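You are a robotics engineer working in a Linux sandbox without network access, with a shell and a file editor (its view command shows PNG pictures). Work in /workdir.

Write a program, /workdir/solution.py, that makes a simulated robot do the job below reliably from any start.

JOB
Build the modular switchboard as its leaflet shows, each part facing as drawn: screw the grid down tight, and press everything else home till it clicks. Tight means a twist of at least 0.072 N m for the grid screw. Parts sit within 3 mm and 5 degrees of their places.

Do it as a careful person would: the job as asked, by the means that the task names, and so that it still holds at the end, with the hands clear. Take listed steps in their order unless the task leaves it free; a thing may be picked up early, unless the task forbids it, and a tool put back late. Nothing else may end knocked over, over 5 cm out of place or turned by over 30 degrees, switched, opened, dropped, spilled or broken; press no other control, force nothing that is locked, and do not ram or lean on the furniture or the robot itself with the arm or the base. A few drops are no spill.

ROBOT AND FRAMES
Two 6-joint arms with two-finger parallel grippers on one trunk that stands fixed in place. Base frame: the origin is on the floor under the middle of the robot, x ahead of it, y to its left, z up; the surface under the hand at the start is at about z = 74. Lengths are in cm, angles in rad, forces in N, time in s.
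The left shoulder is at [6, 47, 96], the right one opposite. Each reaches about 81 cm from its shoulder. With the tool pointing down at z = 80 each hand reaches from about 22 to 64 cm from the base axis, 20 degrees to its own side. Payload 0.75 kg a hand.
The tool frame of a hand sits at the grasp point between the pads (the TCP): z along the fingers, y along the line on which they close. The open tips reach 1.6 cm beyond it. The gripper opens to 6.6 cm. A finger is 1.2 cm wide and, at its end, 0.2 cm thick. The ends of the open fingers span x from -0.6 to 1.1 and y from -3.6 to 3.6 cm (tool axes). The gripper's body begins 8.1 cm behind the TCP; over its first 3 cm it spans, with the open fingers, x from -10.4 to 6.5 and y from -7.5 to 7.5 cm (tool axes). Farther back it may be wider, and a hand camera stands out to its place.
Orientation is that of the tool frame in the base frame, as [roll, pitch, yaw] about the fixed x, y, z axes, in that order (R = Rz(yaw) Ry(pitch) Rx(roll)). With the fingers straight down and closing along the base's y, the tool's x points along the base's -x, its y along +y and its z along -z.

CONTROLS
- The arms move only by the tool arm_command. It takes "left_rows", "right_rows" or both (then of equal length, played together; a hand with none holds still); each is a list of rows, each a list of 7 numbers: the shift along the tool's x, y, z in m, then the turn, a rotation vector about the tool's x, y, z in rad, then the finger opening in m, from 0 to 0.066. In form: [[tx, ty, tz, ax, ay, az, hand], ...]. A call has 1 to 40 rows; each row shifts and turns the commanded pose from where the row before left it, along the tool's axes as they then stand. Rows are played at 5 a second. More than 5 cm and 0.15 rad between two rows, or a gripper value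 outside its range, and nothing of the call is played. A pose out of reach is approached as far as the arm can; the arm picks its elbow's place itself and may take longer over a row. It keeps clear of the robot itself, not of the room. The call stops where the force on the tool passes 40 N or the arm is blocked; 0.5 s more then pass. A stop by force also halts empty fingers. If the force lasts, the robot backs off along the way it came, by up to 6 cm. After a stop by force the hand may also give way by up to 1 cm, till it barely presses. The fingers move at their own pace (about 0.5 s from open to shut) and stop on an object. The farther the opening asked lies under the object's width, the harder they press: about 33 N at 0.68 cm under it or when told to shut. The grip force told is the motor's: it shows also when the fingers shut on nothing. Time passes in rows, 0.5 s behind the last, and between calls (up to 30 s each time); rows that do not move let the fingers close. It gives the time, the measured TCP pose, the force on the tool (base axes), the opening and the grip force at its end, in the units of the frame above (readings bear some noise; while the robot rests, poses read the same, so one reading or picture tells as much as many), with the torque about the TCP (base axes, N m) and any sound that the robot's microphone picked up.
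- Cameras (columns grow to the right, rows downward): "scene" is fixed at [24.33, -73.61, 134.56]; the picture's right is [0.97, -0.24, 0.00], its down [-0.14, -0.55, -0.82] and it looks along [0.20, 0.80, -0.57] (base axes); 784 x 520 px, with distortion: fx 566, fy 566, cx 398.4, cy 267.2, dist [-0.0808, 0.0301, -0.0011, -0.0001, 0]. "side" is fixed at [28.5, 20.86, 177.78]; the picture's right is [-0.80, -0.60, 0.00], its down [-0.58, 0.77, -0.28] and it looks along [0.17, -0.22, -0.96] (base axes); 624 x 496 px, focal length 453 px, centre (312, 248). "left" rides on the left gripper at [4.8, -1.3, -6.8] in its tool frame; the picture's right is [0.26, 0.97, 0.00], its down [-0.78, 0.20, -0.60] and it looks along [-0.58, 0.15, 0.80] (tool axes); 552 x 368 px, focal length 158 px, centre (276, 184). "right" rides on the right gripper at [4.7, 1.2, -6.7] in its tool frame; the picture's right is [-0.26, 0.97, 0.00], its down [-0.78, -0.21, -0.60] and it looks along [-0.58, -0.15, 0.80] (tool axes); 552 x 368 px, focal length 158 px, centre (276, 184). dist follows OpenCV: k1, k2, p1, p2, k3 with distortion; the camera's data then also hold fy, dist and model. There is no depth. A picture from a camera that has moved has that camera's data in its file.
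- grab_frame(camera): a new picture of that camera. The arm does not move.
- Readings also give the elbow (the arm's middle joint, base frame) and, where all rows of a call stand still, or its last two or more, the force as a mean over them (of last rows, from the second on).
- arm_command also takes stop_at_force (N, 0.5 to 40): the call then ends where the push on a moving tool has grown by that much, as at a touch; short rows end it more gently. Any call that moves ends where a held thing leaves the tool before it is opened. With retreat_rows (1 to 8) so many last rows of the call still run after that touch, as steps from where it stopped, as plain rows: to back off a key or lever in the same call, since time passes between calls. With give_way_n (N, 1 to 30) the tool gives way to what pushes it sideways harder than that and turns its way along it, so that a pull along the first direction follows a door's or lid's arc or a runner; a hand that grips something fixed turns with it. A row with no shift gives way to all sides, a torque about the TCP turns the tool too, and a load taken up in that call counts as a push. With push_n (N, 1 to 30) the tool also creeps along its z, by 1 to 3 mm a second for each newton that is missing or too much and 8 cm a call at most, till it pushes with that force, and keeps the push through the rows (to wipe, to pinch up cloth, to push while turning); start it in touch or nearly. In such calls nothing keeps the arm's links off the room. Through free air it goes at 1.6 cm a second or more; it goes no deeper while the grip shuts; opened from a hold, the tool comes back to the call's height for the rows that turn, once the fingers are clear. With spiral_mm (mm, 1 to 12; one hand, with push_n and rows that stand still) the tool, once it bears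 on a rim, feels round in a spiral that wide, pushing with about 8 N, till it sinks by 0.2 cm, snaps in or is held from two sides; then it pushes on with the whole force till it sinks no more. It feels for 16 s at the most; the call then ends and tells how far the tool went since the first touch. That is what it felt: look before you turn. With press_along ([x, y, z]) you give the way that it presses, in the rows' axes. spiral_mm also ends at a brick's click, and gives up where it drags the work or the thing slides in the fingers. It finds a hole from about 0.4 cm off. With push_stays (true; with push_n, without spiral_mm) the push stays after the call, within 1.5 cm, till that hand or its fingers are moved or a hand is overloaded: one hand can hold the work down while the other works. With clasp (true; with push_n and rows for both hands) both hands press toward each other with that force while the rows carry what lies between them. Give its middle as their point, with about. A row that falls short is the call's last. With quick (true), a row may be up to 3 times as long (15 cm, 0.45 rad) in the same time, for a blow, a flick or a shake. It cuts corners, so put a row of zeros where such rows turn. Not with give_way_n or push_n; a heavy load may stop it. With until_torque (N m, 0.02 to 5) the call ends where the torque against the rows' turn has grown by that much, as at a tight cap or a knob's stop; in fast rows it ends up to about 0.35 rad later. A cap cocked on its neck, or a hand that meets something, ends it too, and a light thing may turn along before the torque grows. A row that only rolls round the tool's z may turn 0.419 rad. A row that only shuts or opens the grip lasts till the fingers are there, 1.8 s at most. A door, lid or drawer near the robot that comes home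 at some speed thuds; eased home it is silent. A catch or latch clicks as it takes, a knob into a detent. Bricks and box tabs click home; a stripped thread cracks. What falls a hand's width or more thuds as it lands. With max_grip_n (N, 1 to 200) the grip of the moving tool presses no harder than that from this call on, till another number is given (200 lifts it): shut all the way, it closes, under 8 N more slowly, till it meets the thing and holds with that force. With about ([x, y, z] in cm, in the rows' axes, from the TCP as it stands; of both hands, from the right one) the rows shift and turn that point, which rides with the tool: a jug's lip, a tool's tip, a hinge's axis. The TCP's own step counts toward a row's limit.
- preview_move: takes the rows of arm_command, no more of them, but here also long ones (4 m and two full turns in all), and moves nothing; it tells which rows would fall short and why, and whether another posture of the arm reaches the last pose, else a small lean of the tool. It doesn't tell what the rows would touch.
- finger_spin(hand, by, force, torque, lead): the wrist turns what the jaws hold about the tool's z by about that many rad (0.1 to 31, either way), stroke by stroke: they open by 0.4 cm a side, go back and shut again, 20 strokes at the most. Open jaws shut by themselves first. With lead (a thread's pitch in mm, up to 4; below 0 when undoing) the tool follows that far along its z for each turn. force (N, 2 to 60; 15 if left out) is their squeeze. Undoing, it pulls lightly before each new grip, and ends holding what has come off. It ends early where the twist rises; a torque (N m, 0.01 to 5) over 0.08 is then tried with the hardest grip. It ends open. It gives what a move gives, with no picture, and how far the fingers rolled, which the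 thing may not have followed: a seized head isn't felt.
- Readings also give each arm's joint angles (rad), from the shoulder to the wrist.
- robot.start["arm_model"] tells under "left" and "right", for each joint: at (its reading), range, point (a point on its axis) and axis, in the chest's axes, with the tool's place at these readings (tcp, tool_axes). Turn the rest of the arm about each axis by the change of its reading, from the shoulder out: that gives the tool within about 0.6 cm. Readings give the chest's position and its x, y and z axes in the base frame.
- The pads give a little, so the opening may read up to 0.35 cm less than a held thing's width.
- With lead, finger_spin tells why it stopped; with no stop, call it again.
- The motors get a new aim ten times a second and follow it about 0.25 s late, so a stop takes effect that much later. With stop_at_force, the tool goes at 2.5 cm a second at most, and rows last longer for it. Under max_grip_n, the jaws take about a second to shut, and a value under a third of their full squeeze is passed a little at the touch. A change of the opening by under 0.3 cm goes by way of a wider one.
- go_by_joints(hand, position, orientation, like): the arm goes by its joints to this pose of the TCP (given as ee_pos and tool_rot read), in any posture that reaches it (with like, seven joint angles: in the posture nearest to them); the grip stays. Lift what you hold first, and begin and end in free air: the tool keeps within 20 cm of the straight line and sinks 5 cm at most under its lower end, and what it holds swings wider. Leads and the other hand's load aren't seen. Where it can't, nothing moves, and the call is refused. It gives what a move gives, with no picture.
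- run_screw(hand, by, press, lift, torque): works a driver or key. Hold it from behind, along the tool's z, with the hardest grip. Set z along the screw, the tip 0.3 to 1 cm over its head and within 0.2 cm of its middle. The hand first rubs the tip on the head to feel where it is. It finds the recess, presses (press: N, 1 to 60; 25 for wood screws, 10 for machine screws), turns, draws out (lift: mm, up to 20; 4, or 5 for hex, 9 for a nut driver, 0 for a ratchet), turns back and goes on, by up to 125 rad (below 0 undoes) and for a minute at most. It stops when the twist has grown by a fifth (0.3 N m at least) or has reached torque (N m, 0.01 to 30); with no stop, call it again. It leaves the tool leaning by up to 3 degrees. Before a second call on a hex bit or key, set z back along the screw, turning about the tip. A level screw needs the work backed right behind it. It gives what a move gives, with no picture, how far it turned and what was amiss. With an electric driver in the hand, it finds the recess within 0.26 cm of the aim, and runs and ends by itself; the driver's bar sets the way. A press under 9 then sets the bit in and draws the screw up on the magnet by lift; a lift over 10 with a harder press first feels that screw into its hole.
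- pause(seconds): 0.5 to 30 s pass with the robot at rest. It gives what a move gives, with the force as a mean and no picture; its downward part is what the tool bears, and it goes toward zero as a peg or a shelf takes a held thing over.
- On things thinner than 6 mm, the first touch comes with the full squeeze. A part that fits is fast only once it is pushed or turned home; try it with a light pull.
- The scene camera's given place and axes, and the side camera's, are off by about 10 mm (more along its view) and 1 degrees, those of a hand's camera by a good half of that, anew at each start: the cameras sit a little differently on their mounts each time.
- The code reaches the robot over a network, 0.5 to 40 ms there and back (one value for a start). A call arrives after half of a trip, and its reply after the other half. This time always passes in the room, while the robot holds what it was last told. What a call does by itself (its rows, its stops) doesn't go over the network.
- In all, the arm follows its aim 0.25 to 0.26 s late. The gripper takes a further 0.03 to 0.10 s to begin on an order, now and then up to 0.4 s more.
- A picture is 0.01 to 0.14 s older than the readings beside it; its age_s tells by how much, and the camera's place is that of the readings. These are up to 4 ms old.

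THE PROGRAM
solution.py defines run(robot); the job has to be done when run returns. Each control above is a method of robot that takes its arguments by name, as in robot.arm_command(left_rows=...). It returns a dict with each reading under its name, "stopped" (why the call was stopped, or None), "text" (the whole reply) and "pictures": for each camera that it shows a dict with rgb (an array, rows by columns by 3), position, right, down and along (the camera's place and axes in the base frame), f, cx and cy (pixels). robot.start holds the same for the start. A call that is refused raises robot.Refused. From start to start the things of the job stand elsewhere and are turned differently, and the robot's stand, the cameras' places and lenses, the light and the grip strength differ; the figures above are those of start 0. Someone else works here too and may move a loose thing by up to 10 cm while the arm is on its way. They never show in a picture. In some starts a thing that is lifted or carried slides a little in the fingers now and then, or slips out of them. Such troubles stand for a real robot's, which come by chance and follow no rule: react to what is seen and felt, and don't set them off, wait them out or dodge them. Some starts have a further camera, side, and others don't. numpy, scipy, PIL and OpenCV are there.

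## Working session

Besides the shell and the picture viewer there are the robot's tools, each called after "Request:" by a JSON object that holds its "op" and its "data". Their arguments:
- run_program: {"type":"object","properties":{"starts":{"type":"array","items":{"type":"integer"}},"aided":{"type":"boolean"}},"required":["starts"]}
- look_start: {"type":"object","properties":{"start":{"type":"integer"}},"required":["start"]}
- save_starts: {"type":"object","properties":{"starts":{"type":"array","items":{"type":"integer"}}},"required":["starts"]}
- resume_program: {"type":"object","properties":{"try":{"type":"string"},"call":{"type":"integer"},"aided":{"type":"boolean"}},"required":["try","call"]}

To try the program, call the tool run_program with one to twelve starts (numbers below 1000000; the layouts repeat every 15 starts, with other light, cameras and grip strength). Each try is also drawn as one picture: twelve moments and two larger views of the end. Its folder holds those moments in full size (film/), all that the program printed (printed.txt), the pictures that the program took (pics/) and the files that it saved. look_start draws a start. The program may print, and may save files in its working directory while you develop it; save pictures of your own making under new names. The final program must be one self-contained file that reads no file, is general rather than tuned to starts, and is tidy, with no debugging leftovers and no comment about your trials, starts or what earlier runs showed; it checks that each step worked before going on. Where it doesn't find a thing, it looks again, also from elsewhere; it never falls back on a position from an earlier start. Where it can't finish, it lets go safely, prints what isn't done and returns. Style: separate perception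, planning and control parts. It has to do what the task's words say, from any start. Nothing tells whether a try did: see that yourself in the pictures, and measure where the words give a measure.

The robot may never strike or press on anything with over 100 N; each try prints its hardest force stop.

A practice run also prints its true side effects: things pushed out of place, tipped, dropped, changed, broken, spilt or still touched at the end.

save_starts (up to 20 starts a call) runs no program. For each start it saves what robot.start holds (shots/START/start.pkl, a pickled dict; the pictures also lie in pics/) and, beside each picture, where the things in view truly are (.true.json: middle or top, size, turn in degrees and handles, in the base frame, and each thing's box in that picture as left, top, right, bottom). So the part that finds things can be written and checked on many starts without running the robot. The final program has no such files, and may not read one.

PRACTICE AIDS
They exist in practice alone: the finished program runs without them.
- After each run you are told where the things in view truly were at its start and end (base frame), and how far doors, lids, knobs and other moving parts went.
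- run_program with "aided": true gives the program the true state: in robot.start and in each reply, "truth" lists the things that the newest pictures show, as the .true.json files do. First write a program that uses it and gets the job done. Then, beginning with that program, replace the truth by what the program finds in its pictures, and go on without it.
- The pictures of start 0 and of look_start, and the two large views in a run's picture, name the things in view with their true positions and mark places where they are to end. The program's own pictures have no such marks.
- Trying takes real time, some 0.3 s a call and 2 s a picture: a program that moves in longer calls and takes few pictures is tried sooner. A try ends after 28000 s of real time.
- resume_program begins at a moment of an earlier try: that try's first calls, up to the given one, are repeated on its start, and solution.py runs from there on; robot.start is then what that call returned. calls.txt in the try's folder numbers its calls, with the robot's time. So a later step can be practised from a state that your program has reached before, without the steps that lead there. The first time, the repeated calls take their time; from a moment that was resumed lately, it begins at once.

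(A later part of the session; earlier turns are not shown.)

```bash
cd /workdir && cat src/e_control.py; sed -n 1,300p src/f_job.py
```

```text
# ======================================================================================
# Control
# ======================================================================================


def camera_pose(shot):
    pose = shift(*shot["position"])
    pose[:3, :3] = Rotation.from_matrix(np.array([shot["right"], shot["down"], shot["along"]]).T).as_matrix()
    return pose


class Arm:
    """Moves one arm in the work frame, and makes up for the sag and the friction of its soft joints."""

    SAG = np.array([0, -11.2, -7.6, -7, -2.4, 0]) / 1000
    FRICTION = np.array([2, 4.5, 4, 3.3, 3.4, 3.2]) / 1000
    LOAD_FRICTION = np.array([0, 5.7, 4, 0, 2, 0]) / 1000

    def __init__(self, robot, side, sounds):
        self.robot, self.side, self.sounds = robot, side, sounds
        self.linkage = Linkage(robot.start, side)
        self.read(robot.start)
        mount = inverse(self.linkage.pose(self.q)) @ camera_pose(robot.start["pictures"][side])
        self.calibration = Calibration(self.linkage, mount)
        self.aim = self.q  # what the motors were last told; None where the robot has changed that by itself
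        self.trim = np.zeros(6)
        self.opening = WIDEST
        self.load = None  # what the hand holds, placed in the tool's frame
        self.holds = []  # the poses in which to expect it there
        self.purchase = None  # the pose in which it was meant to be held

    def read(self, reply):
        pose = shift(*reply[self.side + "_ee_pos"])
        pose[:3, :3] = Rotation.from_euler("xyz", reply[self.side + "_tool_rot"]).as_matrix()
        self.linkage.posture = -1 if reply[self.side + "_joint angles"][5] < 0 else 1
        self.q = self.linkage.joints(pose)
        self.width = reply[self.side + "_width"]
        self.force, self.torque = (np.array(reply[self.side + name]) for name in ("_contact_force", "_ft_torque"))
        self.stopped = reply.get("stopped")
        self.sounds.update((reply.get("heard") or "").replace(",", " ").split())
        self.reply = reply  #dbg
        if reply.get("heard") or self.stopped or 'out of reach' in reply['text']: report(self, '  !')  #dbg

    @property
    def tool(self):
        return self.calibration.tool(self.q)

    @property
    def rest(self):
        """A pose on the arm's own side, out of the other arm's way."""
        return self.calibration.base @ shift(*self.linkage.shoulder + [29, 0, 10]) @ FINGERS_DOWN

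    def station(self, bend):
        """Joint angles with room for the wrist to bend up or down like this, on the way from the shoulder to the box."""
        outward = -apply(self.calibration.base, self.linkage.shoulder)
        return np.array([self.linkage.sense * np.arctan2(outward[1], outward[0]), 0, 2.06, 0, bend, 0])

    @property
    def slide(self):
        """How far the load has slid out from between the pads."""
        return (apply(inverse(self.load.pose), PAD) - apply(inverse(self.purchase), PAD))[2]

    def twist_about(self, point):
        """The torque on the tool about the upright through the point, in N m."""
        return (self.torque + np.cross(self.tool[:3, 3] - point, self.force) / 100)[2]

    def body(self):
        """Points on the hand and on what it holds, with their margins."""
        points, margins = hand_points(max(self.width, self.opening), self.calibration.mount)
        if self.load:
            held = apply(self.load.pose, self.load.shape.surface())
            points, margins = np.r_[points, held], np.r_[margins, np.zeros(len(held))]
        return points, margins

    def aims(self, joints):
        """The aims that draw the joints through these angles; the first one only takes up the slack."""
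        at, aims = self.q, []
        for q in joints:
            levers = self.linkage.weight_levers(q)
            pull = np.clip((q - at) / 0.001, -1, 1)
            lead = self.trim + self.SAG * levers + pull * (self.FRICTION + self.LOAD_FRICTION * abs(levers))
            aims += [q + lead] if aims else [at + lead, q + lead]
            at = np.where(abs(pull) < 1, at, q)
        return aims

    def play(self, steps, **options):
        """Sends rows for these steps in the tool's axes."""
        rows = [[*np.round(np.divide(step, [100, 100, 100, 1, 1, 1]), 7).tolist(), self.opening / 100] for step in steps]
        for first in range(0, len(rows), 40):
            try:
                self.read(self.robot.arm_command(**{self.side + "_rows": rows[first:first + 40]}, **options))
            except self.robot.Refused as refusal:
                self.aim = None
                raise Failure("the robot refused a move") from refusal
            if self.stopped or "push_n" in options:
                self.aim = None
                return

    def follow(self, tools):
        """Runs through the tool poses, one in each row."""
        self.follow_joints(self.calibration.joints(np.array(tools)))

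    def follow_joints(self, joints):
        if self.aim is None:
            self.settle(self.tool, learn=False)
        aims, steps = self.aims(joints), []
        for before, after in itertools.pairwise(map(self.linkage.pose, [self.aim, *aims])):
            step = difference(inverse(before) @ after, shift())
            count = int(max(length(step[:3]) / 4.9, length(step[3:]) / 0.149)) + 1
            steps += [np.r_[apply(turn(-step[3:] * i / count), step[:3]), step[3:]] / count for i in range(count)]
        self.aim = aims[-1]
        self.play(steps)
        if self.stopped:
            raise Failure("the arm was stopped on its way")

    def settle(self, goal, learn=True):
        """Goes the last millimetres to a pose, by an aim that does not build on earlier ones."""
        aim = self.aims([self.calibration.joints(goal)])[-1]
        pose = self.linkage.pose(aim)
        try:
            self.read(self.robot.go_by_joints(hand=self.side, position=pose[:3, 3].tolist(),
                                              orientation=Rotation.from_matrix(pose[:3, :3]).as_euler("xyz").tolist(),
                                              like=np.insert(aim, 2, 0).tolist()))
            self.aim = self.q if self.stopped else aim
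        except self.robot.Refused:
            self.aim = self.q if self.aim is None else self.aim
            self.follow([goal])
        if learn and length(goal[:3, 3] - self.tool[:3, 3]) < 0.4:
            self.trim = np.clip(self.trim + 0.15 * (self.calibration.joints(goal) - self.q), -0.008, 0.008)

    def go(self, goal, pace=1.0):
        self.follow(sweep(self, self.tool, goal, pace))

    def travel(self, goal, things):
        self.follow(route(self, goal, things))
        self.settle(goal)

    def move_joints(self, goal):
        """Turns all joints evenly to these angles."""
        self.follow_joints(np.linspace(self.q, goal, int(abs(goal - self.q).max() / 0.09) + 2)[1:])

    def wait(self):
        self.read(self.robot.pause(seconds=0.5))

    def grip(self, opening, rows=3, **options):
        self.opening = float(np.clip(opening, 0, WIDEST))
        self.play(np.zeros((rows, 6)), **options)

    def push(self, force, rows, **options):
        """Presses straight down."""
        self.play(np.zeros((rows, 6)), push_n=force, press_along=(-self.tool[2, :3]).tolist(), **options)

    def roll(self, angle, rate=0.4, **options):
        """Turns the last joint alone."""
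        if self.aim is None:
            self.settle(self.tool, learn=False)
        count = int(abs(angle) / rate) + 1
        self.aim = self.aim + self.linkage.sense * angle * np.eye(6)[5]
        self.play([np.eye(6)[5] * angle / count] * count, **options)

    def picture(self):
        shot = self.robot.grab_frame(camera=self.side)["pictures"][self.side]
        return Picture(shot, self.q, self.width, self.calibration.mount, self.calibration.camera(self.q)[0])
TIGHT = 2 * 0.072  # in N m: twice the twist that the job asks for, as the arm's own friction blurs the reading
THREAD = 39  # how far a screw turns from its first bite till its head bears on the grid
EMPTY = 0.15  # fingers that shut farther than this hold nothing
SCREW_OPENING = 1.4  # any wider, and a finger would meet the box's wall


class Workplace:
    """Knows the things on the bench, and moves the hand cameras to find them."""

    LOW_AREAS = [((MAT_X[0], MAT_Y[0]), (MAT_X[1], MAT_Y[1]), 0), ((TABLE_FRONT, -42), (MAT_X[0], 42), TABLE_Z),
                 ((15, -33), (16.5, -28), HOLDER_FLOOR)]
    RACK_AREAS = [((MAT_X[0], 14), (MAT_X[1], MAT_Y[1]), RACK_TOP)]

    def __init__(self, robot):
        self.sounds = set()
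        self.arms = [Arm(robot, side, self.sounds) for side in ("left", "right")]
        self.arm = None  # the one that is over the bench
        self.box, self.bench, self.fittings = Thing(BOX), Thing(BENCH), Thing(FITTINGS)
        self.seats = leaflet()
        self.loose, self.built = [], []
        self.bearing = shift()  # the work frame as the arm had to take it when it last had a free view of the box
        self.keep_out = []  # the room that the other arm takes up while both are over the bench
        self.driver_home = None
        self.lost = []  # kinds of parts that are gone, each with the point where it was last known to be

    def missing(self):
        kinds = [seat.kind for seat in self.seats if seat.part is None] + [DRIVER]
        for part in self.loose:
            kinds.remove(part.kind)
        return kinds

    def parts(self, without=None):
        return [part for part in (*self.loose, *self.built) if part is not without]

    def things(self, without=None):
        stand = Thing(STAND, (self.arm or self.arms[0]).calibration.base)
        return [self.box, self.bench, self.fittings, Thing(ROOM), stand, *self.keep_out, *self.parts(without)]

    def travel(self, goal):
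        self.arm.travel(goal, [*self.things(), Thing(CLUTTER)])

    def use(self, arm):
        """Makes this arm the working one; the other goes out of its way."""
        if self.arm not in (None, arm):
            self.travel(self.arm.rest)
        self.arm = arm
        return arm

    def look(self, learn=False):
        """A picture whose camera is placed by the box and the bench, as far as it shows them."""
        picture, calibration = self.arm.picture(), self.arm.calibration
        doubt = calibration.doubt(picture.joints)
        blur = picture.focal * np.sqrt(np.trace(doubt[:3, :3]) / picture.eye[2] ** 2 + np.trace(doubt[3:, 3:]))
        reaches = [reach for reach in (14, 9, 6, 4) if reach < 3 * blur] + [3, 2]
        fit = locate_camera([(picture, [self.box, self.bench])], doubt, reaches, self.parts())
        say('look', self.arm.side, blur, fit.found, fit.sought, dd(difference(fit.pose, picture.camera)))  #dbg
        if fit.found > 40 and fit.share > 0.6:
            picture.camera = fit.pose
            if learn:
                calibration.learn_view(picture.joints, fit.pose, fit.information)
        return picture

    def calibrate(self, arm):
        """Learns how the camera sits on the hand, where the box stands, and how the joints' readings err."""
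        calibration, outward = self.use(arm).calibration, np.sign(arm.linkage.shoulder[1])
        for y, pitch in ((38, 0.9), (30, 1.0), (44, 0.8)):
            arm.go(calibration.base @ shift(35, outward * y, 112) @ turn(-pitch * Y) @ FINGERS_DOWN)
            pictures = []
            for opening in (0.8, 3.5, WIDEST):
                arm.grip(opening, 4)
                pictures.append(arm.picture())
            fit = find_mount(pictures)
            say('mount', fit.found, fit.sought, dd(difference(fit.pose, calibration.given_mount)))  #dbg
            if fit.share > 0.8:
                break
        else:
            raise Failure("the camera does not show its fingers")
        calibration.learn_mount(fit.pose, fit.information)
        for x, y in ((38, 6), (35, -4), (40, 16), (33, 6)):
            arm.go(within_reach(arm, calibration.base @ shift(x, y, 99) @ turn(-outward * 0.3 * X) @ FINGERS_DOWN))
            picture = arm.picture()
            fit = find_box(picture)
            say('box', fit.found, fit.sought)  #dbg
            if fit.found > 120 and fit.share > 0.8:
                break
        else:
            raise Failure("the wall box is not to be seen")
        calibration.learn_view(picture.joints, fit.pose, fit.information)
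        for x, y, distance, step in ((0, 0, 24, 0.7), (0, 0, 22, 0.9), (0, 0, 20, 1.2), (0, 0, 18, 1.5), (0, 0, 17, 2),
                                     (-4, 10, 20, 2), (0, 0, 16, 2), (-5, 18, 20, 2), (0, 0, 16, 2), (0, 0, 16, 2)):
            tools = viewpoints(arm, [x, outward * y, BOX_TOP], distance, [*self.things(), Thing(CLUTTER)])[::3]
            joints = calibration.joints(tools)
            near = length(joints - arm.q) < step
            if near.any():
                self.travel(tools[near][np.argmax([np.linalg.det(calibration.doubt(q)) for q in joints[near]])])
                yield self.look(learn=True)

    def view(self, target, distance, learn=False, sight=None):
        """Takes a picture of the target, if either arm can: from above, or along the line of sight either way."""
        for arm in sorted(self.arms, key=lambda arm: arm is not self.arm):
            tools = viewpoints(arm, target, distance, [*self.things(), Thing(CLUTTER)])
            if len(tools):
                rays = unit(target - (tools @ arm.calibration.mount)[:, :3, 3])
                askew = length(tools[:, :2, 2]) if sight is None else 2 * abs(abs(rays @ sight) - 0.75)
                self.use(arm)
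                self.travel(tools[np.argmin(length(arm.calibration.joints(tools) - arm.q) + 4 * askew)])
                return [self.look(learn)]
        return []

    def survey(self):
        """Calibrates both arms and finds the parts."""
        for arm in self.arms:
            arm.go(shift(z=4) @ arm.tool)
            arm.go(arm.rest)
        pictures = []
        for arm, ys in zip(self.arms, ((8, 21, 33), (-3, -15, -25, -35))):
            pictures += list(self.calibrate(arm))[3:]
            for row, y in enumerate(ys):
                for x in ((-10, 2, 14) if y < -10 else (-8, 12))[::(-1) ** row]:
                    pictures += self.view([x, y, 2], 19, learn=True)
        self.discover(pictures)
        for x, y in ((13, -10), (12, -34), (2, -19), (-9, -13), (-9, -31), (3, -37), (14, -21), (-12, -2)):
            if self.missing():
                pictures += self.view([x, y, 2], 15)
                self.discover(pictures, np.array([x, y]))

    def discover(self, pictures, around=None, fallen=False):
        """Adds the missing parts that the pictures show, anywhere or within 14 cm of a point."""
        for big in (True, False):
            areas = self.LOW_AREAS[:1] + self.RACK_AREAS if big else self.LOW_AREAS
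            if fallen:
                tops = {round(apply(t.pose, t.shape.high)[2], 1) for t in self.parts() if t.kind.plate}
                areas = areas + [((-12, -12), (20, 40), z) for z in tops]
                areas += [((-BOX_X, -BOX_Y), (BOX_X, BOX_Y), z) for z in (FLOOR, LEDGE_TOP, BOX_TOP, FACE)]
            if around is not None:
                areas = [(np.maximum(low, around[:2] - 14), np.minimum(high, around[:2] + 14), z) for low, high, z in areas]
            areas = [area for area in areas if np.less(area[0], area[1]).all()]
            for tipped in (False, True)[:1 + (fallen and not big)]:
                wanted = [kind for kind in self.missing() if (kind.shape.radius > 8) == big]
                for part in find_parts(pictures, wanted, areas, [self.box, self.bench, self.fittings, *self.parts()], tipped):
                    say('found', part.kind.name, pp(part.pose), part.mark, part.evidence)  #dbg
                    self.loose.append(part)
                    if part.kind is DRIVER and self.driver_home is None:
                        self.driver_home = part.pose

    def search(self, kind, near, views=None):
        """Looks over the bench, first near the given point, for a missing part of this kind. Tells if it is found."""
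        wanted, pictures = self.missing().count(kind), []
        for target, distance in search_pattern(near)[:views] if wanted else ():
            self.arm.opening = WIDEST
            for picture in self.view(target, distance):
                pictures = [*pictures[-7:], picture]
                self.review(picture)
                if len(pictures) > 1:
                    self.discover(pictures, target, fallen=True)
            if self.missing().count(kind) < wanted:
                return True
        return False

    def lose(self, part):
        say('lost', part.kind.name, pp(part.pose))  #dbg
        self.loose.remove(part)
        self.lost.append((part.kind, part.pose[:3, 3]))

    def find_lost(self):
        for _ in range(4):
            if self.lost:
                self.search(*self.lost.pop(0), views=6)
        self.lost.clear()

    def supply(self, kind):
        """The loose parts of this kind; they are searched for if none is known."""
        self.find_lost()
        if not any(part.kind is kind for part in self.loose) and not self.search(kind, self.arm.tool[:3, 3]):
            raise Failure(f"the {kind.name} is nowhere to be seen")
        return [part for part in self.loose if part.kind is kind]

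    def review(self, picture):
        """Forgets the loose parts that the picture would show plainly if they were still in their places."""
        for part in list(self.loose):
            tops = apply(part.pose, part.shape.corners())
            tops, others = tops[np.argsort(tops[:, 2])[4:]], [self.box, self.fittings, *self.parts(part)]
            plain = picture.shows(tops) & (length(tops - picture.eye) < 20) & ~picture.blocked(tops, others)
            if plain.all() and part.kind is not SCREW and recognise([picture], part, others)[0] < LIKELY:
                self.lose(part)

    def confirm(self, part, picture):
        """Updates a loose part from a close picture."""
        snap('confirm', self, part)  #dbg
        mark, seen = recognise([picture], part, [self.box, *self.parts(part)])
        say('confirm', part.kind.name, mark, *([dd(difference(seen.pose, part.pose)), seen.evidence] if seen else []))  #dbg
        if mark < LIKELY - 0.14 * (part.kind is SCREW):  # glare may blot out half of a screw's head
            self.lose(part)
            raise Failure(f"the {part.kind.name} is not where it was")
        if part.kind in FACING_SIGNS:
            seen.evidence += part.evidence * np.sign(seen.pose[:3, 0] @ part.pose[:3, 0])
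            seen.pose = seen.pose @ turn(np.pi * (seen.evidence < 0) * Z)
        part.pose, part.evidence = seen.pose, abs(seen.evidence)

    def inspect(self, part):
        """Looks at a rocker switch from its sides, which tells best which way it faces."""
        part.inspected = True
        for distance in (14, 12.5, 16):
            for picture in self.view(apply(part.pose, CAP_TOP * Z), distance, sight=part.pose[:3, 1]):
                self.confirm(part, picture)
            if part.evidence > 8:
                return

    @property
    def grid(self):
        return next((part for part in self.built if part.kind is GRID), None)

    @property
    def grid_play(self):
        """How the grid is shifted and turned in the box."""
        return shift(*self.grid.pose[:2, 3]) @ turn(yaw_of(self.grid.pose) * Z) if self.grid else shift()

    def landmarks(self, without):
        parts = [part for part in self.built if part is not without]
        modules = [part for part in parts if part.kind in MODULES]
        if len(modules) == len(MODULES):
            parts = [part for part in parts if part not in modules] + [Thing(FULL_ROWS, self.grid_play)]
        return [self.box, *parts]

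    def sight_box(self, without=None):
        """A picture placed by the box and what is built into it, and the work frame as the arm has to take it."""
        picture, load = self.arm.picture(), self.arm.load
        expected, others = picture.camera, [part for part in self.parts() if part is without or part in self.loose]
        snap('box', self, without)  #dbg
        if load:
            self.check_hold(picture)
        about_box = lever(picture.eye - BOX_TOP * Z)
        doubt = self.arm.calibration.doubt(picture.joints) + about_box @ spread(0.15, 0.15, 0, 0, 0, 0.01) @ about_box.T
        veiled = load and load.kind.plate
        if veiled:
            picture.camera = inverse(self.bearing) @ expected
            doubt = about_box @ spread(0.12, 0.12, 0.04, 0.001, 0.001, 0.001) @ about_box.T
        fit = place_camera(picture, doubt, self.landmarks(without), others, load)
        self.fit = fit  #dbg
        picture.camera = fit.pose if fit.share > 0.5 else expected
        frame = expected @ inverse(picture.camera)
        self.bearing = self.bearing if veiled else frame
        return picture, frame

    def check_hold(self, picture):
        """Updates how the working hand holds its load."""
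        load = self.arm.load
        snap('hold', self)  #dbg
        fit, hold = locate_held(picture, load.shape, self.arm.holds)
        self.hold = fit, difference(fit.pose, load.pose)  #dbg
        if self.arm.width < EMPTY or fit.share < 0.45:
            say('hold', self.arm.width, fit.found, fit.sought)  #dbg
            raise Failure(f"the {load.kind.name} does not sit in the fingers")
        load.pose, self.arm.holds = fit.pose, [hold]


class Builder(Workplace):
    """Takes the parts, puts them into their seats and makes them fast."""

    def place_of(self, seat):
        """The seat's pose; all that the grid bears follows its play."""
        return seat.pose if seat.kind in (GRID, SCREW) else self.grid_play @ seat.pose

    def sight_seat(self, seat):
        """The seat's pose as the working arm has to take it. A screw has to pass the grid's hole first."""
        picture, frame = self.sight_box(seat.part)
        if seat.kind is not SCREW:
            return frame @ self.place_of(seat)
        self.grid.pose = locate([picture], self.grid, spread(0.1, 0.1, *[1e-3] * 3, 0.01), (3, 2), [self.box]).pose
        return frame @ self.grid_play @ seat.pose

    def lift(self, height):
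        self.arm.go(within_reach(self.arm, shift(z=height) @ self.arm.tool), 0.25)

    def take(self, part, carry):
        """Comes down over the part, looking at it on the way, and closes the fingers on it."""
        arm, planned = self.use(carry.arm), part.pose
        arm.opening = min(carry.opening + FINGER_GAP, WIDEST)
        self.travel(within_reach(arm, shift(z=max(2.4, 5 - apply(planned @ carry.take, PAD)[2])) @ planned @ carry.take))
        arm.opening = carry.opening
        for rise in (1.6, 0):
            picture = arm.picture()
            self.confirm(part, picture)
            self.review(picture)
            if part.kind.symmetry == ROUND:
                part.pose = part.pose @ turn(yaw_of(inverse(part.pose) @ planned) * Z)
            change = difference(part.pose, planned)
            if self.lost or length(change[:3]) > 1 or length(change[3:]) > 0.3:
                raise Failure(f"the {part.kind.name} or a part beside it lies otherwise than it seemed")
            goal = within_reach(arm, shift(z=rise) @ part.pose @ carry.take) if rise else part.pose @ carry.take
            arm.go(goal, 0.2)
            arm.settle(goal)
        say('at', dd(difference(arm.tool, goal)), arm.force)  #dbg
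        if length(difference(arm.tool, goal)[:3]) > 0.4:
            self.lose(part)
            raise Failure(f"something keeps the hand from the {part.kind.name}")
        arm.grip(0, 5, max_grip_n=200)
        if not carry.width - 0.5 < arm.width < carry.opening - FINGER_GAP + 0.25:
            say('width', arm.width)  #dbg
            arm.grip(carry.opening)
```

```bash
cd /workdir && sed -n 300,812p src/f_job.py | head -330
```

```text
            arm.grip(carry.opening)
            self.lift(2.5)
            raise Failure(f"the fingers missed the {part.kind.name}")
        self.loose.remove(part)
        slip = apply(inverse(arm.tool) @ goal, PAD) - PAD
        arm.load, arm.purchase, part.pose = part, carry.held, shift(slip[0], 0, slip[2]) @ carry.held
        self.lift(1.6)
        unturned = difference(inverse(carry.take), carry.held)
        arm.holds = [nudged(part.pose, share * unturned) for share in np.linspace(0, 1, int(length(unturned[3:]) / 0.12) + 1)]
        self.check_hold(arm.picture())
        say('held', self.hold[0].found, self.hold[0].sought, dd(self.hold[1]), 'w', arm.width)  #dbg

    def let_go(self, pose):
        """Opens the fingers round the load, which then has this pose, and draws them off upwards."""
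        arm, part = self.arm, self.arm.load
        for gap in (1.1, 0.8, 0.6, 0.45):
            if clearance(hand_points(arm.width + gap, arm.calibration.mount), shift(z=0.3) @ arm.tool, self.things()) > 0.05:
                break
        arm.grip(arm.width + gap, 4)
        arm.load, part.pose = None, pose
        self.lift(2.5)
        return part

    def set_down(self, place):
        """Stands the load on the mat."""
        arm = self.arm
        self.travel(within_reach(arm, shift(z=1) @ place @ inverse(arm.load.pose)))
        self.check_hold(arm.picture())
        for rise in (0.3, -0.1):
            arm.go(shift(z=rise) @ place @ inverse(arm.load.pose), 0.1)
            arm.settle(shift(z=rise) @ place @ inverse(arm.load.pose), learn=rise > 0)
        say('set down', dd(difference(arm.tool @ arm.load.pose, place)), arm.force)  #dbg
        self.loose.append(self.let_go(place))

    def align(self, seat, twist, rise, tolerance, tries):
        """Brings the load over its seat by sight. Gives the seat's pose as the arm has to take it."""
        arm, radius = self.arm, length(seat.kind.shape.high[:2])
        for left in reversed(range(tries)):
            target = self.sight_seat(seat) @ twist
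            if seat.kind.symmetry == ROUND:
                arm.load.pose = arm.load.pose @ turn(yaw_of(inverse(arm.tool @ arm.load.pose) @ target) * Z)
            tool = shift(z=rise) @ target @ inverse(arm.load.pose)
            if np.isinf(strain(arm, tool)):
                tool = within_reach(arm, tool, arm.load.pose[:3, 3])
            goal = tool @ arm.load.pose
            room = clearance(hand_points(arm.width, arm.calibration.mount), shift(z=seat.release - rise) @ tool, self.things())
            leans = np.isinf(strain(arm, tool)) or tilt_of(goal) * radius > 0.3 + rise - seat.entry
            if leans or room < -0.6 or arm.slide > 0.4:
                say('turned', room, arm.slide, pp(tool @ FINGERS_DOWN), pp(goal))  #dbg
                raise Failure(f"the {seat.kind.name} has shifted in the fingers")

            def miss():
                step = difference(arm.tool @ arm.load.pose, goal)
                return max(abs(step[:2]).max() + 0.7 * radius * abs(step[5]), abs(step[2]) / 4, length(step[3:5]) * min(radius, 2))

            say('align', rise, miss(), dd(difference(arm.tool @ arm.load.pose, goal)), 'box', self.fit.found, self.fit.sought, pp(target), 'hold', self.hold[0].found, self.hold[0].sought, dd(self.hold[1]), arm.slide)  #dbg
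            if miss() < tolerance:
                break
            for _ in range(4):
                arm.settle(tool)
                if miss() < 0.8 * tolerance:
                    break
        return target

    def lower(self, target, rise, pace):
        """Lowers the load to this height over the target. Gives the height that it has got to."""
        arm = self.arm
        arm.go(shift(z=rise) @ target @ inverse(arm.load.pose), pace)
        say('lower', rise, dd(difference(arm.tool @ arm.load.pose, target)), arm.force)  #dbg
        return self.height_over(target)

    def height_over(self, target):
        return (self.arm.tool @ self.arm.load.pose)[2, 3] - target[2, 3]

    def enter(self, seat, twist):
        """Gets the load past the rim of its seat, by feel where it comes down on it. Gives the seat's pose."""
        arm = self.arm
        inside = seat.entry - min(0.35, 0.4 * (seat.entry - seat.release))
        for attempt in range(4):
            target = self.align(seat, twist, seat.entry + 0.42, 0.05, 3)
            if self.lower(target, max(seat.entry - 0.7, seat.release - 0.05), 0.06) > inside and attempt:
                if seat.kind is COVER:
                    return target  # there is no room for the fingers, so it is left to be shuffled in
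                arm.push(4, 3, spiral_mm=3)
                say('spiral', dd(difference(arm.tool @ arm.load.pose, target)), arm.force)  #dbg
                target = shift(*difference(arm.tool @ arm.load.pose, target)[:2]) @ target
            if self.height_over(target) < inside:
                return target
            self.lift(0.5)
        raise Failure(f"the {seat.kind.name} does not go into its seat")

    def find_thread(self, seat, target):
        """Feels a screw that has passed the grid into the mouth of the box's thread."""
        arm = self.arm
        for _ in range(3):
            if self.height_over(target) < seat.release + 0.2:
                return
            arm.push(4, 3, spiral_mm=2)
            say('thread', dd(difference(arm.tool @ arm.load.pose, target)), arm.force)  #dbg
        if self.height_over(target) > seat.release + 0.3:
            raise Failure("the screw does not find its thread")

    def insert(self, seat, goal):
        """Sets the load into its seat and lets go of it."""
        arm, twist = self.arm, turn(yaw_of(inverse(self.place_of(seat)) @ goal) * Z)
        clear = seat.entry + (2.0 if seat.kind in MODULES else 1.0)
        self.travel(within_reach(arm, shift(z=clear) @ self.place_of(seat) @ twist @ inverse(arm.load.pose)))
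        self.align(seat, twist, clear, 0.15, 3)
        target = self.enter(seat, twist)
        if seat.kind in MODULES:
            target = shift(y=-0.08) @ target  # keeps its cap off the neighbour's
        if seat.kind is SCREW:
            target = inverse(self.grid_play) @ target
            self.lower(target, seat.release - 0.15, 0.06)
            self.find_thread(seat, target)
        elif seat.kind is not COVER:
            self.lower(target, seat.release - 0.05, 0.1)
            if seat.force and "snap" not in self.sounds:
                arm.push(seat.force, 6)
                say('push', dd(difference(arm.tool @ arm.load.pose, target)), arm.force)  #dbg
        seat.part = self.let_go(self.place_of(seat) @ shift(z=seat.release * (seat.kind is SCREW)) @ twist)
        self.built.append(seat.part)

    def bring(self, seat):
        """Fetches a part for the seat; it changes hands or grasps on the mat where one grasp cannot do it."""
        for _ in range(10):
            parts = self.supply(seat.kind)
            part, carry = plan_carry(self.arms, parts, shift(z=seat.release) @ self.place_of(seat), self.things(), self.loose)
            if part.kind is ROCKER and part.evidence < 8 and not part.inspected:
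                self.inspect(part)
                continue
            say('PLAN', part.kind.name, pp(part.pose), carry.arm.side, carry.cost, carry.final or pp(carry.goal), 'tool', pp(part.pose @ carry.take @ FINGERS_DOWN), pp(carry.goal @ inverse(carry.held) @ FINGERS_DOWN))  #dbg
            if carry.final and part.kind.plate:
                self.use(carry.arm).opening = carry.opening
                self.travel(within_reach(carry.arm, shift(z=1.2) @ carry.goal @ inverse(carry.held)))
                self.sight_box()
                say('bearing', self.fit.found, self.fit.sought, pp(self.bearing @ self.place_of(seat)))  #dbg
            self.take(part, carry)
            if carry.final:
                self.sounds.discard("snap")
                return self.insert(seat, carry.goal)
            self.set_down(carry.goal)
        raise Failure(f"the {seat.kind.name} cannot be brought to its seat")

    def offset_of(self, seat):
        """How far the part is seen to be off its seat. One that is not in it at all counts as loose again."""
        picture, _ = self.sight_box(seat.part)
        part, others = seat.part, [self.box, *self.parts(seat.part)]
        home = shift(z=seat.pose[2, 3] - part.pose[2, 3]) @ part.pose
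        fits = [locate([picture], Thing(part.shape, shift(z=rise) @ home), spread(0.08, 0.08, 0.3, 0.02, 0.02, 0.02),
                       (5, 3, 2), others) for rise in np.arange(0, seat.entry + 0.2, 0.45)]
        fit = max(fits, key=lambda fit: fit.share + 0.1 * (fit is fits[0]))
        say('offset', [(f.found, f.sought) for f in fits], dd(difference(fit.pose, home)))  #dbg
        if fit.share < 0.4:
            self.unseat(seat, None)
        if seat.kind is GRID and fit.pose[2, 3] < home[2, 3] + 0.2:
            part.pose = shift(*fit.pose[:2, 3], home[2, 3]) @ turn(yaw_of(fit.pose) * Z)
        return fit.pose, difference(fit.pose, home)

    def unseat(self, seat, pose):
        part, seat.part = seat.part, None
        self.built.remove(part)
        self.loose.append(part)
        if pose is None:
            self.lose(part)
        else:
            part.pose = pose
        raise Failure(f"the {seat.kind.name} does not sit in its place")

    def press(self, part, force, rise=0.0, **options):
        """Presses with both fingertips on the middle of a part that stands this high over its seat."""
        top = apply(part.pose, part.kind.patches[0][2] * Z) + rise * Z
        arm, arm.opening, tool = plan_press(self.arms, part, top, self.things(part))
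        self.use(arm)
        self.travel(within_reach(arm, shift(z=2) @ tool))
        tool = self.sight_box(part)[1] @ tool
        arm.go(shift(z=0.9) @ tool, 0.2)
        arm.settle(shift(z=0.9) @ tool)
        arm.go(shift(z=0.1) @ tool, 0.1)
        arm.push(force, 3 if options else 10, **options)
        say('press', force, dd(difference(arm.tool, tool)), arm.force)  #dbg
        self.lift(2.5)

    def shuffle_in(self, seat):
        """Moves a plate that hangs on a rim about with the fingertips till it drops in."""
        for left in reversed(range(5)):
            pose, offset = self.offset_of(seat)
            if offset[2] + 6 * abs(offset[3:5]).sum() < seat.entry - 0.33:
                return
            if not left or length(offset[:2]) + 10 * abs(offset[5]) > 0.6:
                self.unseat(seat, pose)
            self.press(seat.part, 2.5, offset[2], spiral_mm=3)

    def press_round(self, part):
        """Presses again on all that this part may have sprung out of its catch."""
        self.sounds.clear()
        for seat in self.seats:
            if seat.done and seat.force and part.distance(apply(seat.part.pose, seat.part.shape.surface())).min() < 2.5:
                if seat.part.pose[2, 3] > FLOOR or self.grid is None:
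                    self.press(seat.part, seat.force)
        self.sounds.discard("snap")

    def snap_home(self, seat):
        """Presses the part till it clicks, and its neighbours too where something was heard to spring out."""
        clicked = "snap" in self.sounds
        for factor in (1, 1.7, 2.5):
            if clicked and "pop" not in self.sounds:
                break
            pose, offset = self.offset_of(seat)
            if offset[2] > seat.entry - 0.15 or factor > 1 and offset[2] > 0.6:
                self.unseat(seat, pose)
            if "pop" in self.sounds:
                self.press_round(seat.part)
            self.press(seat.part, factor * seat.force)
            clicked = clicked or "snap" in self.sounds
        pose, offset = self.offset_of(seat)
        if not clicked and length(offset[:3]) > 0.2:
            self.unseat(seat, pose)

    def pinch(self, seat, grasp):
        """Closes the fingers on a screw's head, with their tips just clear of the grid."""
        arm = self.arm
        goal = self.sight_box(seat.part)[1] @ grasp
        arm.settle(shift(z=0.9) @ goal)
        for _ in range(5):
            arm.settle(goal, learn=False)
            if length(difference(arm.tool, goal)[:3] * [1, 1, 2]) < 0.12:
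                break
        self.d = difference(arm.tool, goal)  #dbg
        arm.grip(0)
        if not 0.62 < arm.width < 1.0:
            say('pinch', self.d[:3], arm.width)  #dbg
            arm.grip(SCREW_OPENING)
            self.lift(2.5)
            raise Failure("the fingers missed the screw's head")

    def run_down(self, seat):
        """Spins the screw in with the fingers till its head bears on the grid."""
        arm, start = plan_turning(self.arms, [*seat.pose[:2, 3], GRID_TOP + 0.13])
        grasp = start @ shift(-0.15)
        self.use(arm).opening = SCREW_OPENING
        self.travel(within_reach(arm, shift(z=1.5) @ grasp))
        while seat.turned < THREAD + 2:
            self.pinch(seat, grasp)
            before = arm.q[5]
            arm.roll(STROKE, until_torque=0.2)
            angle = abs(arm.q[5] - before)
            say('stroke', self.d[:3], angle, bool(arm.stopped), 'w', arm.width, arm.force[2], arm.torque[2], screws_truth(self))  #dbg
            seat.turned += max(angle, STROKE / 2)
            arm.grip(SCREW_OPENING)
            self.lift(1.3)
            arm.roll(-angle)
        self.lift(1.0)
        seat.part.pose = seat.pose

    def fasten(self, seat):
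        if seat.kind.plate:
            self.shuffle_in(seat)
        if seat.force:
            self.snap_home(seat)
        if seat.kind is SCREW:
            self.run_down(seat)

    def install(self, seat):
        if seat.part is None:
            self.bring(seat)
        self.fasten(seat)
        seat.done = True

    def feel_down(self, place):
        """Lowers a load that hangs in the fingers in an unknown way till it touches the mat, and leaves it there."""
        arm = self.arm
        tool = place @ inverse(arm.load.pose)
        self.travel(within_reach(arm, shift(z=min(arm.load.shape.radius, 14)) @ tool))
        drop = -arm.tool[2, :3] * (apply(arm.tool, FINGERTIP)[2] - apply(place, arm.load.shape.corners())[:, 2].min() - 0.5)
        arm.play([np.r_[drop / 30, 0, 0, 0]] * 30, stop_at_force=12)
        self.loose.append(self.let_go(place))
        self.lose(self.loose[-1])


class Driving:
    """One hand turns a screw with the upright screwdriver while the other one's camera guides its tip."""

    HOVER, PRESS = 0.8, -0.7  # the heights over the head at which the tip is aimed

    def __init__(self, workplace, seat):
        self.workplace, self.screw = workplace, seat.part
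        self.arm, self.watcher = workplace.arms
        self.head = apply(seat.pose, SCREW.shape.high * Z)
        self.views = []  # the watcher's poses, each with a picture without the screwdriver

    def pose(self, heading, rise):
        return driving_pose(self.arm, self.arm.load.pose, self.head + rise * Z, heading)

    def picture_from(self, view):
        if length(difference(view, self.watcher.tool)) > 0.5:
            self.workplace.travel(view)
        return self.workplace.sight_box(self.screw)[0]

    def post_watcher(self):
        """Holds the screwdriver high over the screw while the watcher finds its places and sees the bare head."""
        workplace, arm = self.workplace, self.arm
        arm.move_joints(arm.calibration.joints(self.pose(0.6 * SWING[0], 11)))
        workplace.arm, workplace.keep_out, self.watcher.opening = self.watcher, driving_room(arm, self.head), 0.5
        views = plan_watching(self.watcher, self.head, [*workplace.things(), Thing(CLUTTER)])
        self.views = [(view, self.picture_from(view)) for view in views]
        fit = locate([picture for _, picture in self.views], self.screw, spread(0.06, 0.06, 0.1, *[1e-3] * 3), (3, 2))
        self.head = apply(fit.pose, SCREW.shape.high * Z)
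        say('head', self.head, fit.found, fit.sought, [np.round(p.eye - self.head) for _, p in self.views])  #dbg

    def aim(self, heading, rise):
        """Brings the tip over the head by sight. Gives the hold with which the arm has to reckon at this heading."""
        arm = self.arm
        for _ in range(7):
            goal = self.pose(heading, rise)
            arm.go(goal, 0.3)
            for _ in range(2):
                arm.settle(goal)
            self.views.reverse()
            sights = [(self.picture_from(view), background) for view, background in self.views]
            expected, reach = arm.tool @ arm.load.pose, 0.8 + 0.75 * rise
            seen = locate_driver(sights, expected, spread(*np.multiply([0.4, 0.4, 0.4, 0.03, 0.03, 1e-3], reach)), reach)
            snap('obs', self.workplace, expected)  #dbg
            if seen is None:
                raise Failure("the screwdriver's tip is not to be seen")
            say('tip', heading, rise, dd(difference(seen, expected)), seen[:3, 3] - self.head, trace_blade.seen[1], self.workplace.fit.found, self.workplace.fit.sought)  #dbg
            arm.load.pose = inverse(arm.tool) @ seen
            if rise == self.HOVER and length(seen[:2, 3] - self.head[:2]) < 0.5 and tilt_of(seen) < 0.03:
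                return arm.load.pose
            rise = max(rise / 2, self.HOVER)
```

```bash
cd /workdir && sed -n 630,812p src/f_job.py; cat dev/harness.py; cat dev/build.py
```

```text
        raise Failure("the screwdriver's tip does not come over the screw")

    def swing(self, headings, rise, holds):
        """Swings the hand round the tip. Gives the twist that the arm reads at the end."""
        arm, poses = self.arm, []
        for heading in headings:
            share = (heading - SWING[0]) / (SWING[-1] - SWING[0])
            arm.load.pose = nudged(holds[0], share * difference(holds[-1], holds[0]))
            poses.append(self.pose(heading, rise))
        arm.follow(poses)
        return arm.twist_about(self.head)

    def stroke(self, holds, friction):
        """Sets the tip into the recess and turns in small steps till the screw is tight. Gives the twist at the end."""
        arm, width = self.arm, self.arm.width
        for _ in range(3):
            arm.settle(self.pose(SWING[0], 0.3))
            if length((arm.tool @ arm.load.pose)[:2, 3] - self.head[:2]) < 0.06:
                break
        arm.go(self.pose(SWING[0], self.PRESS), 0.04)
        for heading, free in zip(SWING[1:], friction):
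            twists = [self.swing([heading], self.PRESS, holds) - free]
            while np.mean(twists) > TIGHT and len(twists) < 5:
                arm.wait()
                twists.append(arm.twist_about(self.head) - free)
            say('  turn', heading, np.array(twists), (arm.tool @ arm.load.pose)[:3, 3] - self.head, arm.width, arm.force[2], screws_truth(self.workplace, True))  #dbg
            if np.mean(twists) > TIGHT or arm.width < width - 0.05:
                break
        self.swing([min(heading + 0.1, SWING[0])], self.PRESS, holds)
        arm.go(shift(z=self.HOVER + 0.4) @ arm.tool, 0.06)
        if arm.width < width - 0.05 and np.mean(twists) < TIGHT:
            raise Failure("the screwdriver slips in the fingers")
        self.swing(SWING[SWING >= heading][::-1], self.HOVER, holds)
        return np.mean(twists)

    def tighten(self):
        """Gives the twist that the screw has taken, over what the arm's friction shows in a swing through the air."""
        self.post_watcher()
        first = self.aim(SWING[0], 3.2)
        friction = [self.swing([heading], self.HOVER, [first]) for heading in SWING[1:]]
        say('friction', np.array(friction))  #dbg
        friction = np.polyval(np.polyfit(SWING[1:], friction, 4), SWING[1:])
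        last = self.aim(SWING[-1], self.HOVER)
        self.swing(SWING[::-1], self.HOVER, [first, last])
        drift = None
        for _ in range(10):
            first = self.aim(SWING[0], self.HOVER)
            drift = difference(last, first) if drift is None else drift
            twist = self.stroke([first, nudged(first, drift)], friction)
            if twist > TIGHT:
                return twist
        raise Failure("the screw does not get tight")


class Job(Builder):
    """Goes through the leaflet's steps, and tries again where one of them fails."""

    def __init__(self, robot):
        super().__init__(robot)
        self.progress = 0

    def steps(self):
        """What is to be done, in words and as functions."""
        steps, screws = [("find the parts", self.survey)], [seat for seat in self.seats if seat.kind is SCREW]
        for seat in self.seats:
            steps.append((f"fit the {seat.kind.name}", functools.partial(self.install, seat)))
            if seat is screws[-1]:
                steps += [("tighten a grid screw", functools.partial(self.tighten, screw)) for screw in screws]
                steps.append(("put the screwdriver back", self.return_driver))
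        return steps

    def take_driver(self, holds):
        """Takes the screwdriver in the best of these holds. Tells whether any of them is possible."""
        driver, = self.supply(DRIVER)
        carry = plan_handling(self.arms[0], driver.pose, holds, self.things(driver))
        if np.isfinite(carry.cost):
            say('PLAN driver', carry.cost, driver.pose[:3, 3], carry.held[:3, 2:].T, carry.arm.calibration.joints(carry.goal @ carry.take))  #dbg
            driver.pose = carry.goal
            self.take(driver, carry)
        return np.isfinite(carry.cost)

    def raise_driver(self):
        """Takes the screwdriver across the fingers, by way of the empty rack where it lies far off, and stands it up."""
        arm = self.use(self.arms[0])
        if not arm.load and not self.take_driver(WORKING_HOLDS):
            if self.take_driver(FAR_HOLDS):
                self.set_down(plan_laying(arm, [DRIVER_RELAY], self.things()))
            if not self.take_driver(WORKING_HOLDS):
                raise Failure("the hand cannot take the screwdriver where it lies")
        if arm.linkage.posture > 0:
            self.travel(arm.calibration.tool(arm.station(1.1)))
            arm.move_joints(arm.station(-0.6))
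        else:
            arm.go(within_reach(arm, shift(z=4) @ arm.tool), 0.4)

    def level_driver(self):
        """Sends the watching hand away and bends the other one's wrist down again."""
        arm = self.arms[0]
        if self.keep_out or arm.q[4] < 0.2:
            self.use(arm)
            self.keep_out = []
            if arm.q[4] < -0.4:
                self.lift(3)
            arm.move_joints(arm.station(-0.6))
            arm.move_joints(arm.station(1.1))

    def tighten(self, seat):
        self.raise_driver()
        print(f"A grid screw took a twist of {Driving(self, seat).tighten():.2f} N m.")

    def return_driver(self):
        """Lays the screwdriver back into its rest; by way of the empty rack, for another hold, where that is far off."""
        arm = self.arms[0]
        self.level_driver()
        for _ in range(3):
            if arm.load:
                self.check_hold(arm.picture())
                self.set_down(plan_laying(arm, [self.driver_home, DRIVER_RELAY], self.things()))
                self.confirm(self.loose[-1], arm.picture())
            driver, = self.supply(DRIVER)
            if length(apply(driver.pose, [0 * Z, HANDLE * Z]) - apply(self.driver_home, [0 * Z, HANDLE * Z])).max() < 2.5:
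                return
            carry = plan_handling(arm, self.driver_home, FAR_HOLDS, self.things(driver))
            if np.isinf(carry.cost) or not (self.take_driver([carry.held]) or self.take_driver(FAR_HOLDS)):
                break
        raise Failure("the screwdriver does not get back into its rest")

    def recover(self):
        """Frees the working hand after a step has failed."""
        for arm in self.arms:
            if arm.opening == 0:
                arm.grip(0 if arm.load else arm.width + 0.6)
            if arm.load and arm.width < EMPTY:
                self.lost.append((arm.load.kind, arm.tool[:3, 3]))
                arm.load = None
        self.level_driver()
        arm = self.arm
        if arm and arm.load:
            if arm.load.kind is DRIVER:
                place = plan_laying(arm, [self.driver_home, DRIVER_RELAY], self.things())
            else:
                place = plan_set_down(arm, self.things())
            try:
                self.set_down(place)
            except Failure:
                if not arm.load or arm.width < EMPTY:
                    raise
                self.feel_down(place)

    def persist(self, step, attempts=8):
        for attempt in range(attempts):
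            try:
                if attempt:
                    self.recover()
                return step()
            except Failure as failure:
                say('FAILURE', failure)  #dbg
                if attempt == attempts - 1:
                    raise

    def build(self):
        for _, step in self.steps():  #final
        for _, step in self.steps()[self.progress:]:  #dbg
            if not checkpoint(self): self.progress += 1; continue  #dbg
            self.persist(step)
            self.progress += 1

    def withdraw(self):
        """Puts down whatever is still held and takes the hand out of the way."""
        for step in (self.recover, self.recover, lambda: self.travel(self.arm.rest)) if self.arm else ():
            with contextlib.suppress(Failure):
                step()


def run(robot):
    job = Job(robot)  #final
    job = restored(robot) or Job(robot)  #dbg
    try:
        job.build()
        print("The switchboard is built.")
    except Failure as failure:
        print(f"Stopped because {failure}. Not done: " + ", ".join(name for name, _ in job.steps()[job.progress:]))
    job.withdraw()
import pickle as _pk, time as _time, traceback as _tb, json as _json, glob as _glob, os as _os
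np.set_printoptions(precision=2,suppress=True,linewidth=220)
_LOG=[];_SAY=[None];OPT={}
def say(*a):
    if a and isinstance(a[0],str) and a[0]=='FAILURE':
        OPT['fails']=OPT.get('fails',99)-1
        if OPT['fails']<0: say('LAST FAILURE',a[1]);raise SystemError('too many failures')
    a=[round(float(x),2) if isinstance(x,(float,np.floating)) else x for x in a]
    s=' '.join(' '.join(map(str,a)).replace('[ ','[').split())
    if _SAY[0] is None: print(f'[{len(_LOG)}]',s)
    elif _SAY[0]:
        with open(_SAY[0],'a') as f: print(f'[{len(_LOG)}]',s,file=f)
def pp(T): return 'None' if T is None else f'{T[:3,3]} y{np.degrees(yaw_of(T)):.1f} t{np.degrees(tilt_of(T)):.1f}'
def dd(d): return '<'+' '.join(f'{v*100:.0f}' for v in d[:3])+'|'+' '.join(f'{v:.1f}' for v in np.degrees(d[3:]))+'>'
def report(arm,tag,goal=None):
    r=arm.reply
    extra=[l.replace('; the commanded pose is now the measured one','')[:130] for l in r['text'].split('\n') if not l.startswith(('left_','right_','chest','clock','truth','stops so')) and 'joints allow' not in l]
    if _SAY[0] and 'torque grew' not in str(extra): say(tag,'w',arm.width,*extra)
class Recorder:
    def __init__(s,robot): s.robot=robot;s.start=robot.start;s.Refused=robot.Refused;s.f=open('log.pkl','wb');_pk.dump(('start',{},dict(robot.start)),s.f);s.truth=robot.start.get('truth');s.last=robot.start;s.moved=0
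    def __getattr__(s,name):
        def call(**kw):
            try: r=getattr(s.robot,name)(**kw)
            except s.robot.Refused as e:
                _LOG.append(name);_pk.dump((name,kw,str(e)),s.f);say('REFUSED',name,str(e)[:150]);raise
            q=dict(r)
            if q.get('pictures'): q['pictures']={k:dict(v,rgb=cv2.imencode('.png',np.asarray(v['rgb'],np.uint8))[1]) for k,v in q['pictures'].items()}
            if r.get('truth'): s.truth=r['truth']
            _LOG.append(name);_pk.dump((name,kw,q),s.f);s.f.flush()
            if name!='grab_frame': s.last=r;s.moved=len(_LOG)
            if s.last['clock']>OPT.get('clock',1e9): raise SystemError('time is up')
            return r
        return call
class _P(_pk.Pickler):
    def persistent_id(s,o):
        if isinstance(o,Recorder): return 'robot'
        if isinstance(o,(Kind,Shape)):
            for k,v in globals().items():
                if v is o: return k
                if isinstance(v,Kind) and v.shape is o: return k+'.shape'
        if isinstance(o,type) and globals().get(o.__name__) is o and o is not Rotation: return o.__name__
    def reducer_override(s,o):
        if type(o) in (Job,Builder,Arm,Linkage,Calibration,Thing,Part,Seat,Fit,Picture): return (object.__new__,(type(o),),o.__dict__)
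        return NotImplemented
class _Q(_P):
    def persistent_id(s,o):
        if isinstance(o,(Fit,Picture)) or any(o is x for x in s.drop): return 'none'
        return _P.persistent_id(s,o)
def snap(tag,J,x=None):
    if not _SAY[0] and 'snapfile' not in OPT: return
    import io;b=io.BytesIO();q=_Q(b);q.drop=[a.calibration.views for a in J.arms]+[a.reply for a in J.arms];q.dump((J,x))
    with open(OPT.get('snapfile','snaps.pkl'),'ab') as f: _pk.dump((J.arms[0].robot.__dict__.get('i',len(_LOG)),tag,b.getvalue()),f)
Linkage.posture=1
def load_state(f,robot):
    u=_pk.Unpickler(open(f,'rb'));u.persistent_load=lambda k:robot if k=='robot' else eval(k);return u.load()
def checkpoint(J):
    i=J.progress
    if 'n' not in OPT: OPT['n']=start_number(J.arms[0].robot) if isinstance(OPT.get('skip'),dict) else None
    sk=OPT.get('skip',())
    if i in (sk.get(OPT['n'],()) if isinstance(sk,dict) else sk): return False
    say('SEAT',i,J.steps()[i][0],'call',J.arms[0].robot.moved,'t',J.arms[0].robot.last['clock'])
    with open(f'state{i}.pkl','wb') as f: _P(f).dump(J)
    if i>=OPT.get('until',99): raise SystemError('until')
    return True
def screws_truth(J,new=False):
    R=J.arms[0].robot
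    if not R.truth or (new and not OPT.get('watch')): return ''
    if new: J.arm.picture();snap('obs',J,J.arms[0].tool@J.arms[0].load.pose)
    return [(t['yaw'],t['centre'][2]) for t in R.truth if t['name']=='grid screw' and t['centre'][2]>78]
def start_number(robot):
    for f in _glob.glob('/workdir/shots/*/pics/*scene.json'):
        if length(np.subtract(_json.load(open(f))['position'],robot.start['pictures']['scene']['position']))<.02: return int(f.split('/')[3])
def restored(robot):
    if robot.start['clock']>1:
        J=load_state('/workdir/runs/'+OPT['state'],robot);J.__class__=Job
        if 'keep_out' not in J.__dict__:
            J.keep_out=[];J.driver_home=shift(15.25,5.8)@DRIVER_LYING;J.loose.append(Part(DRIVER,J.driver_home));n=sum(s.done for s in J.seats);J.progress=n+1+3*(n>5)
        for a in J.arms: a.read(robot.start)
        for s,t in zip(J.seats,leaflet()): s.entry,s.release,s.force,s.pose=t.entry,t.release,t.force,t.pose
        J.progress=OPT.get('progress',J.progress)
        return J
_run=globals().get('run')
def run(robot):
    _SAY[0]='say.txt';t=_time.time();c=_time.process_time();R=Recorder(robot)
    try: globals().get('experiment',_run)(R)
    except SystemError as e: say(e)
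    except Exception: say(_tb.format_exc());print(_tb.format_exc()[-400:])
    say('END clock',R.last['clock'],'real',_time.time()-t,'cpu',_time.process_time()-c,'MB',__import__('resource').getrusage(0).ru_maxrss//1000)
import sys,glob,re
def build(extra=None,final=False):
    parts=[open(f).read().rstrip('\n')+'\n' for f in sorted(glob.glob('/workdir/src/[a-z]_*.py'))]
    s='\n\n'.join(parts)
    if final: s=''.join(l.replace('  #final','') for l in s.splitlines(True) if '#dbg' not in l)
    else:
        s=''.join(l for l in s.splitlines(True) if '#final' not in l)
        s+='\n\n'+open('/workdir/dev/harness.py').read()
        for e in extra or []: s+='\n\n'+(f'OPT.update({e})' if '=' in e else open(e).read())
    return s
if __name__=='__main__':
    a=sys.argv[1:]
    s=build(final=True) if a==['final'] else build(a)
    compile(s,'solution.py','exec');open('/workdir/solution.py','w').write(s);print(len(s.splitlines()),'lines')
```

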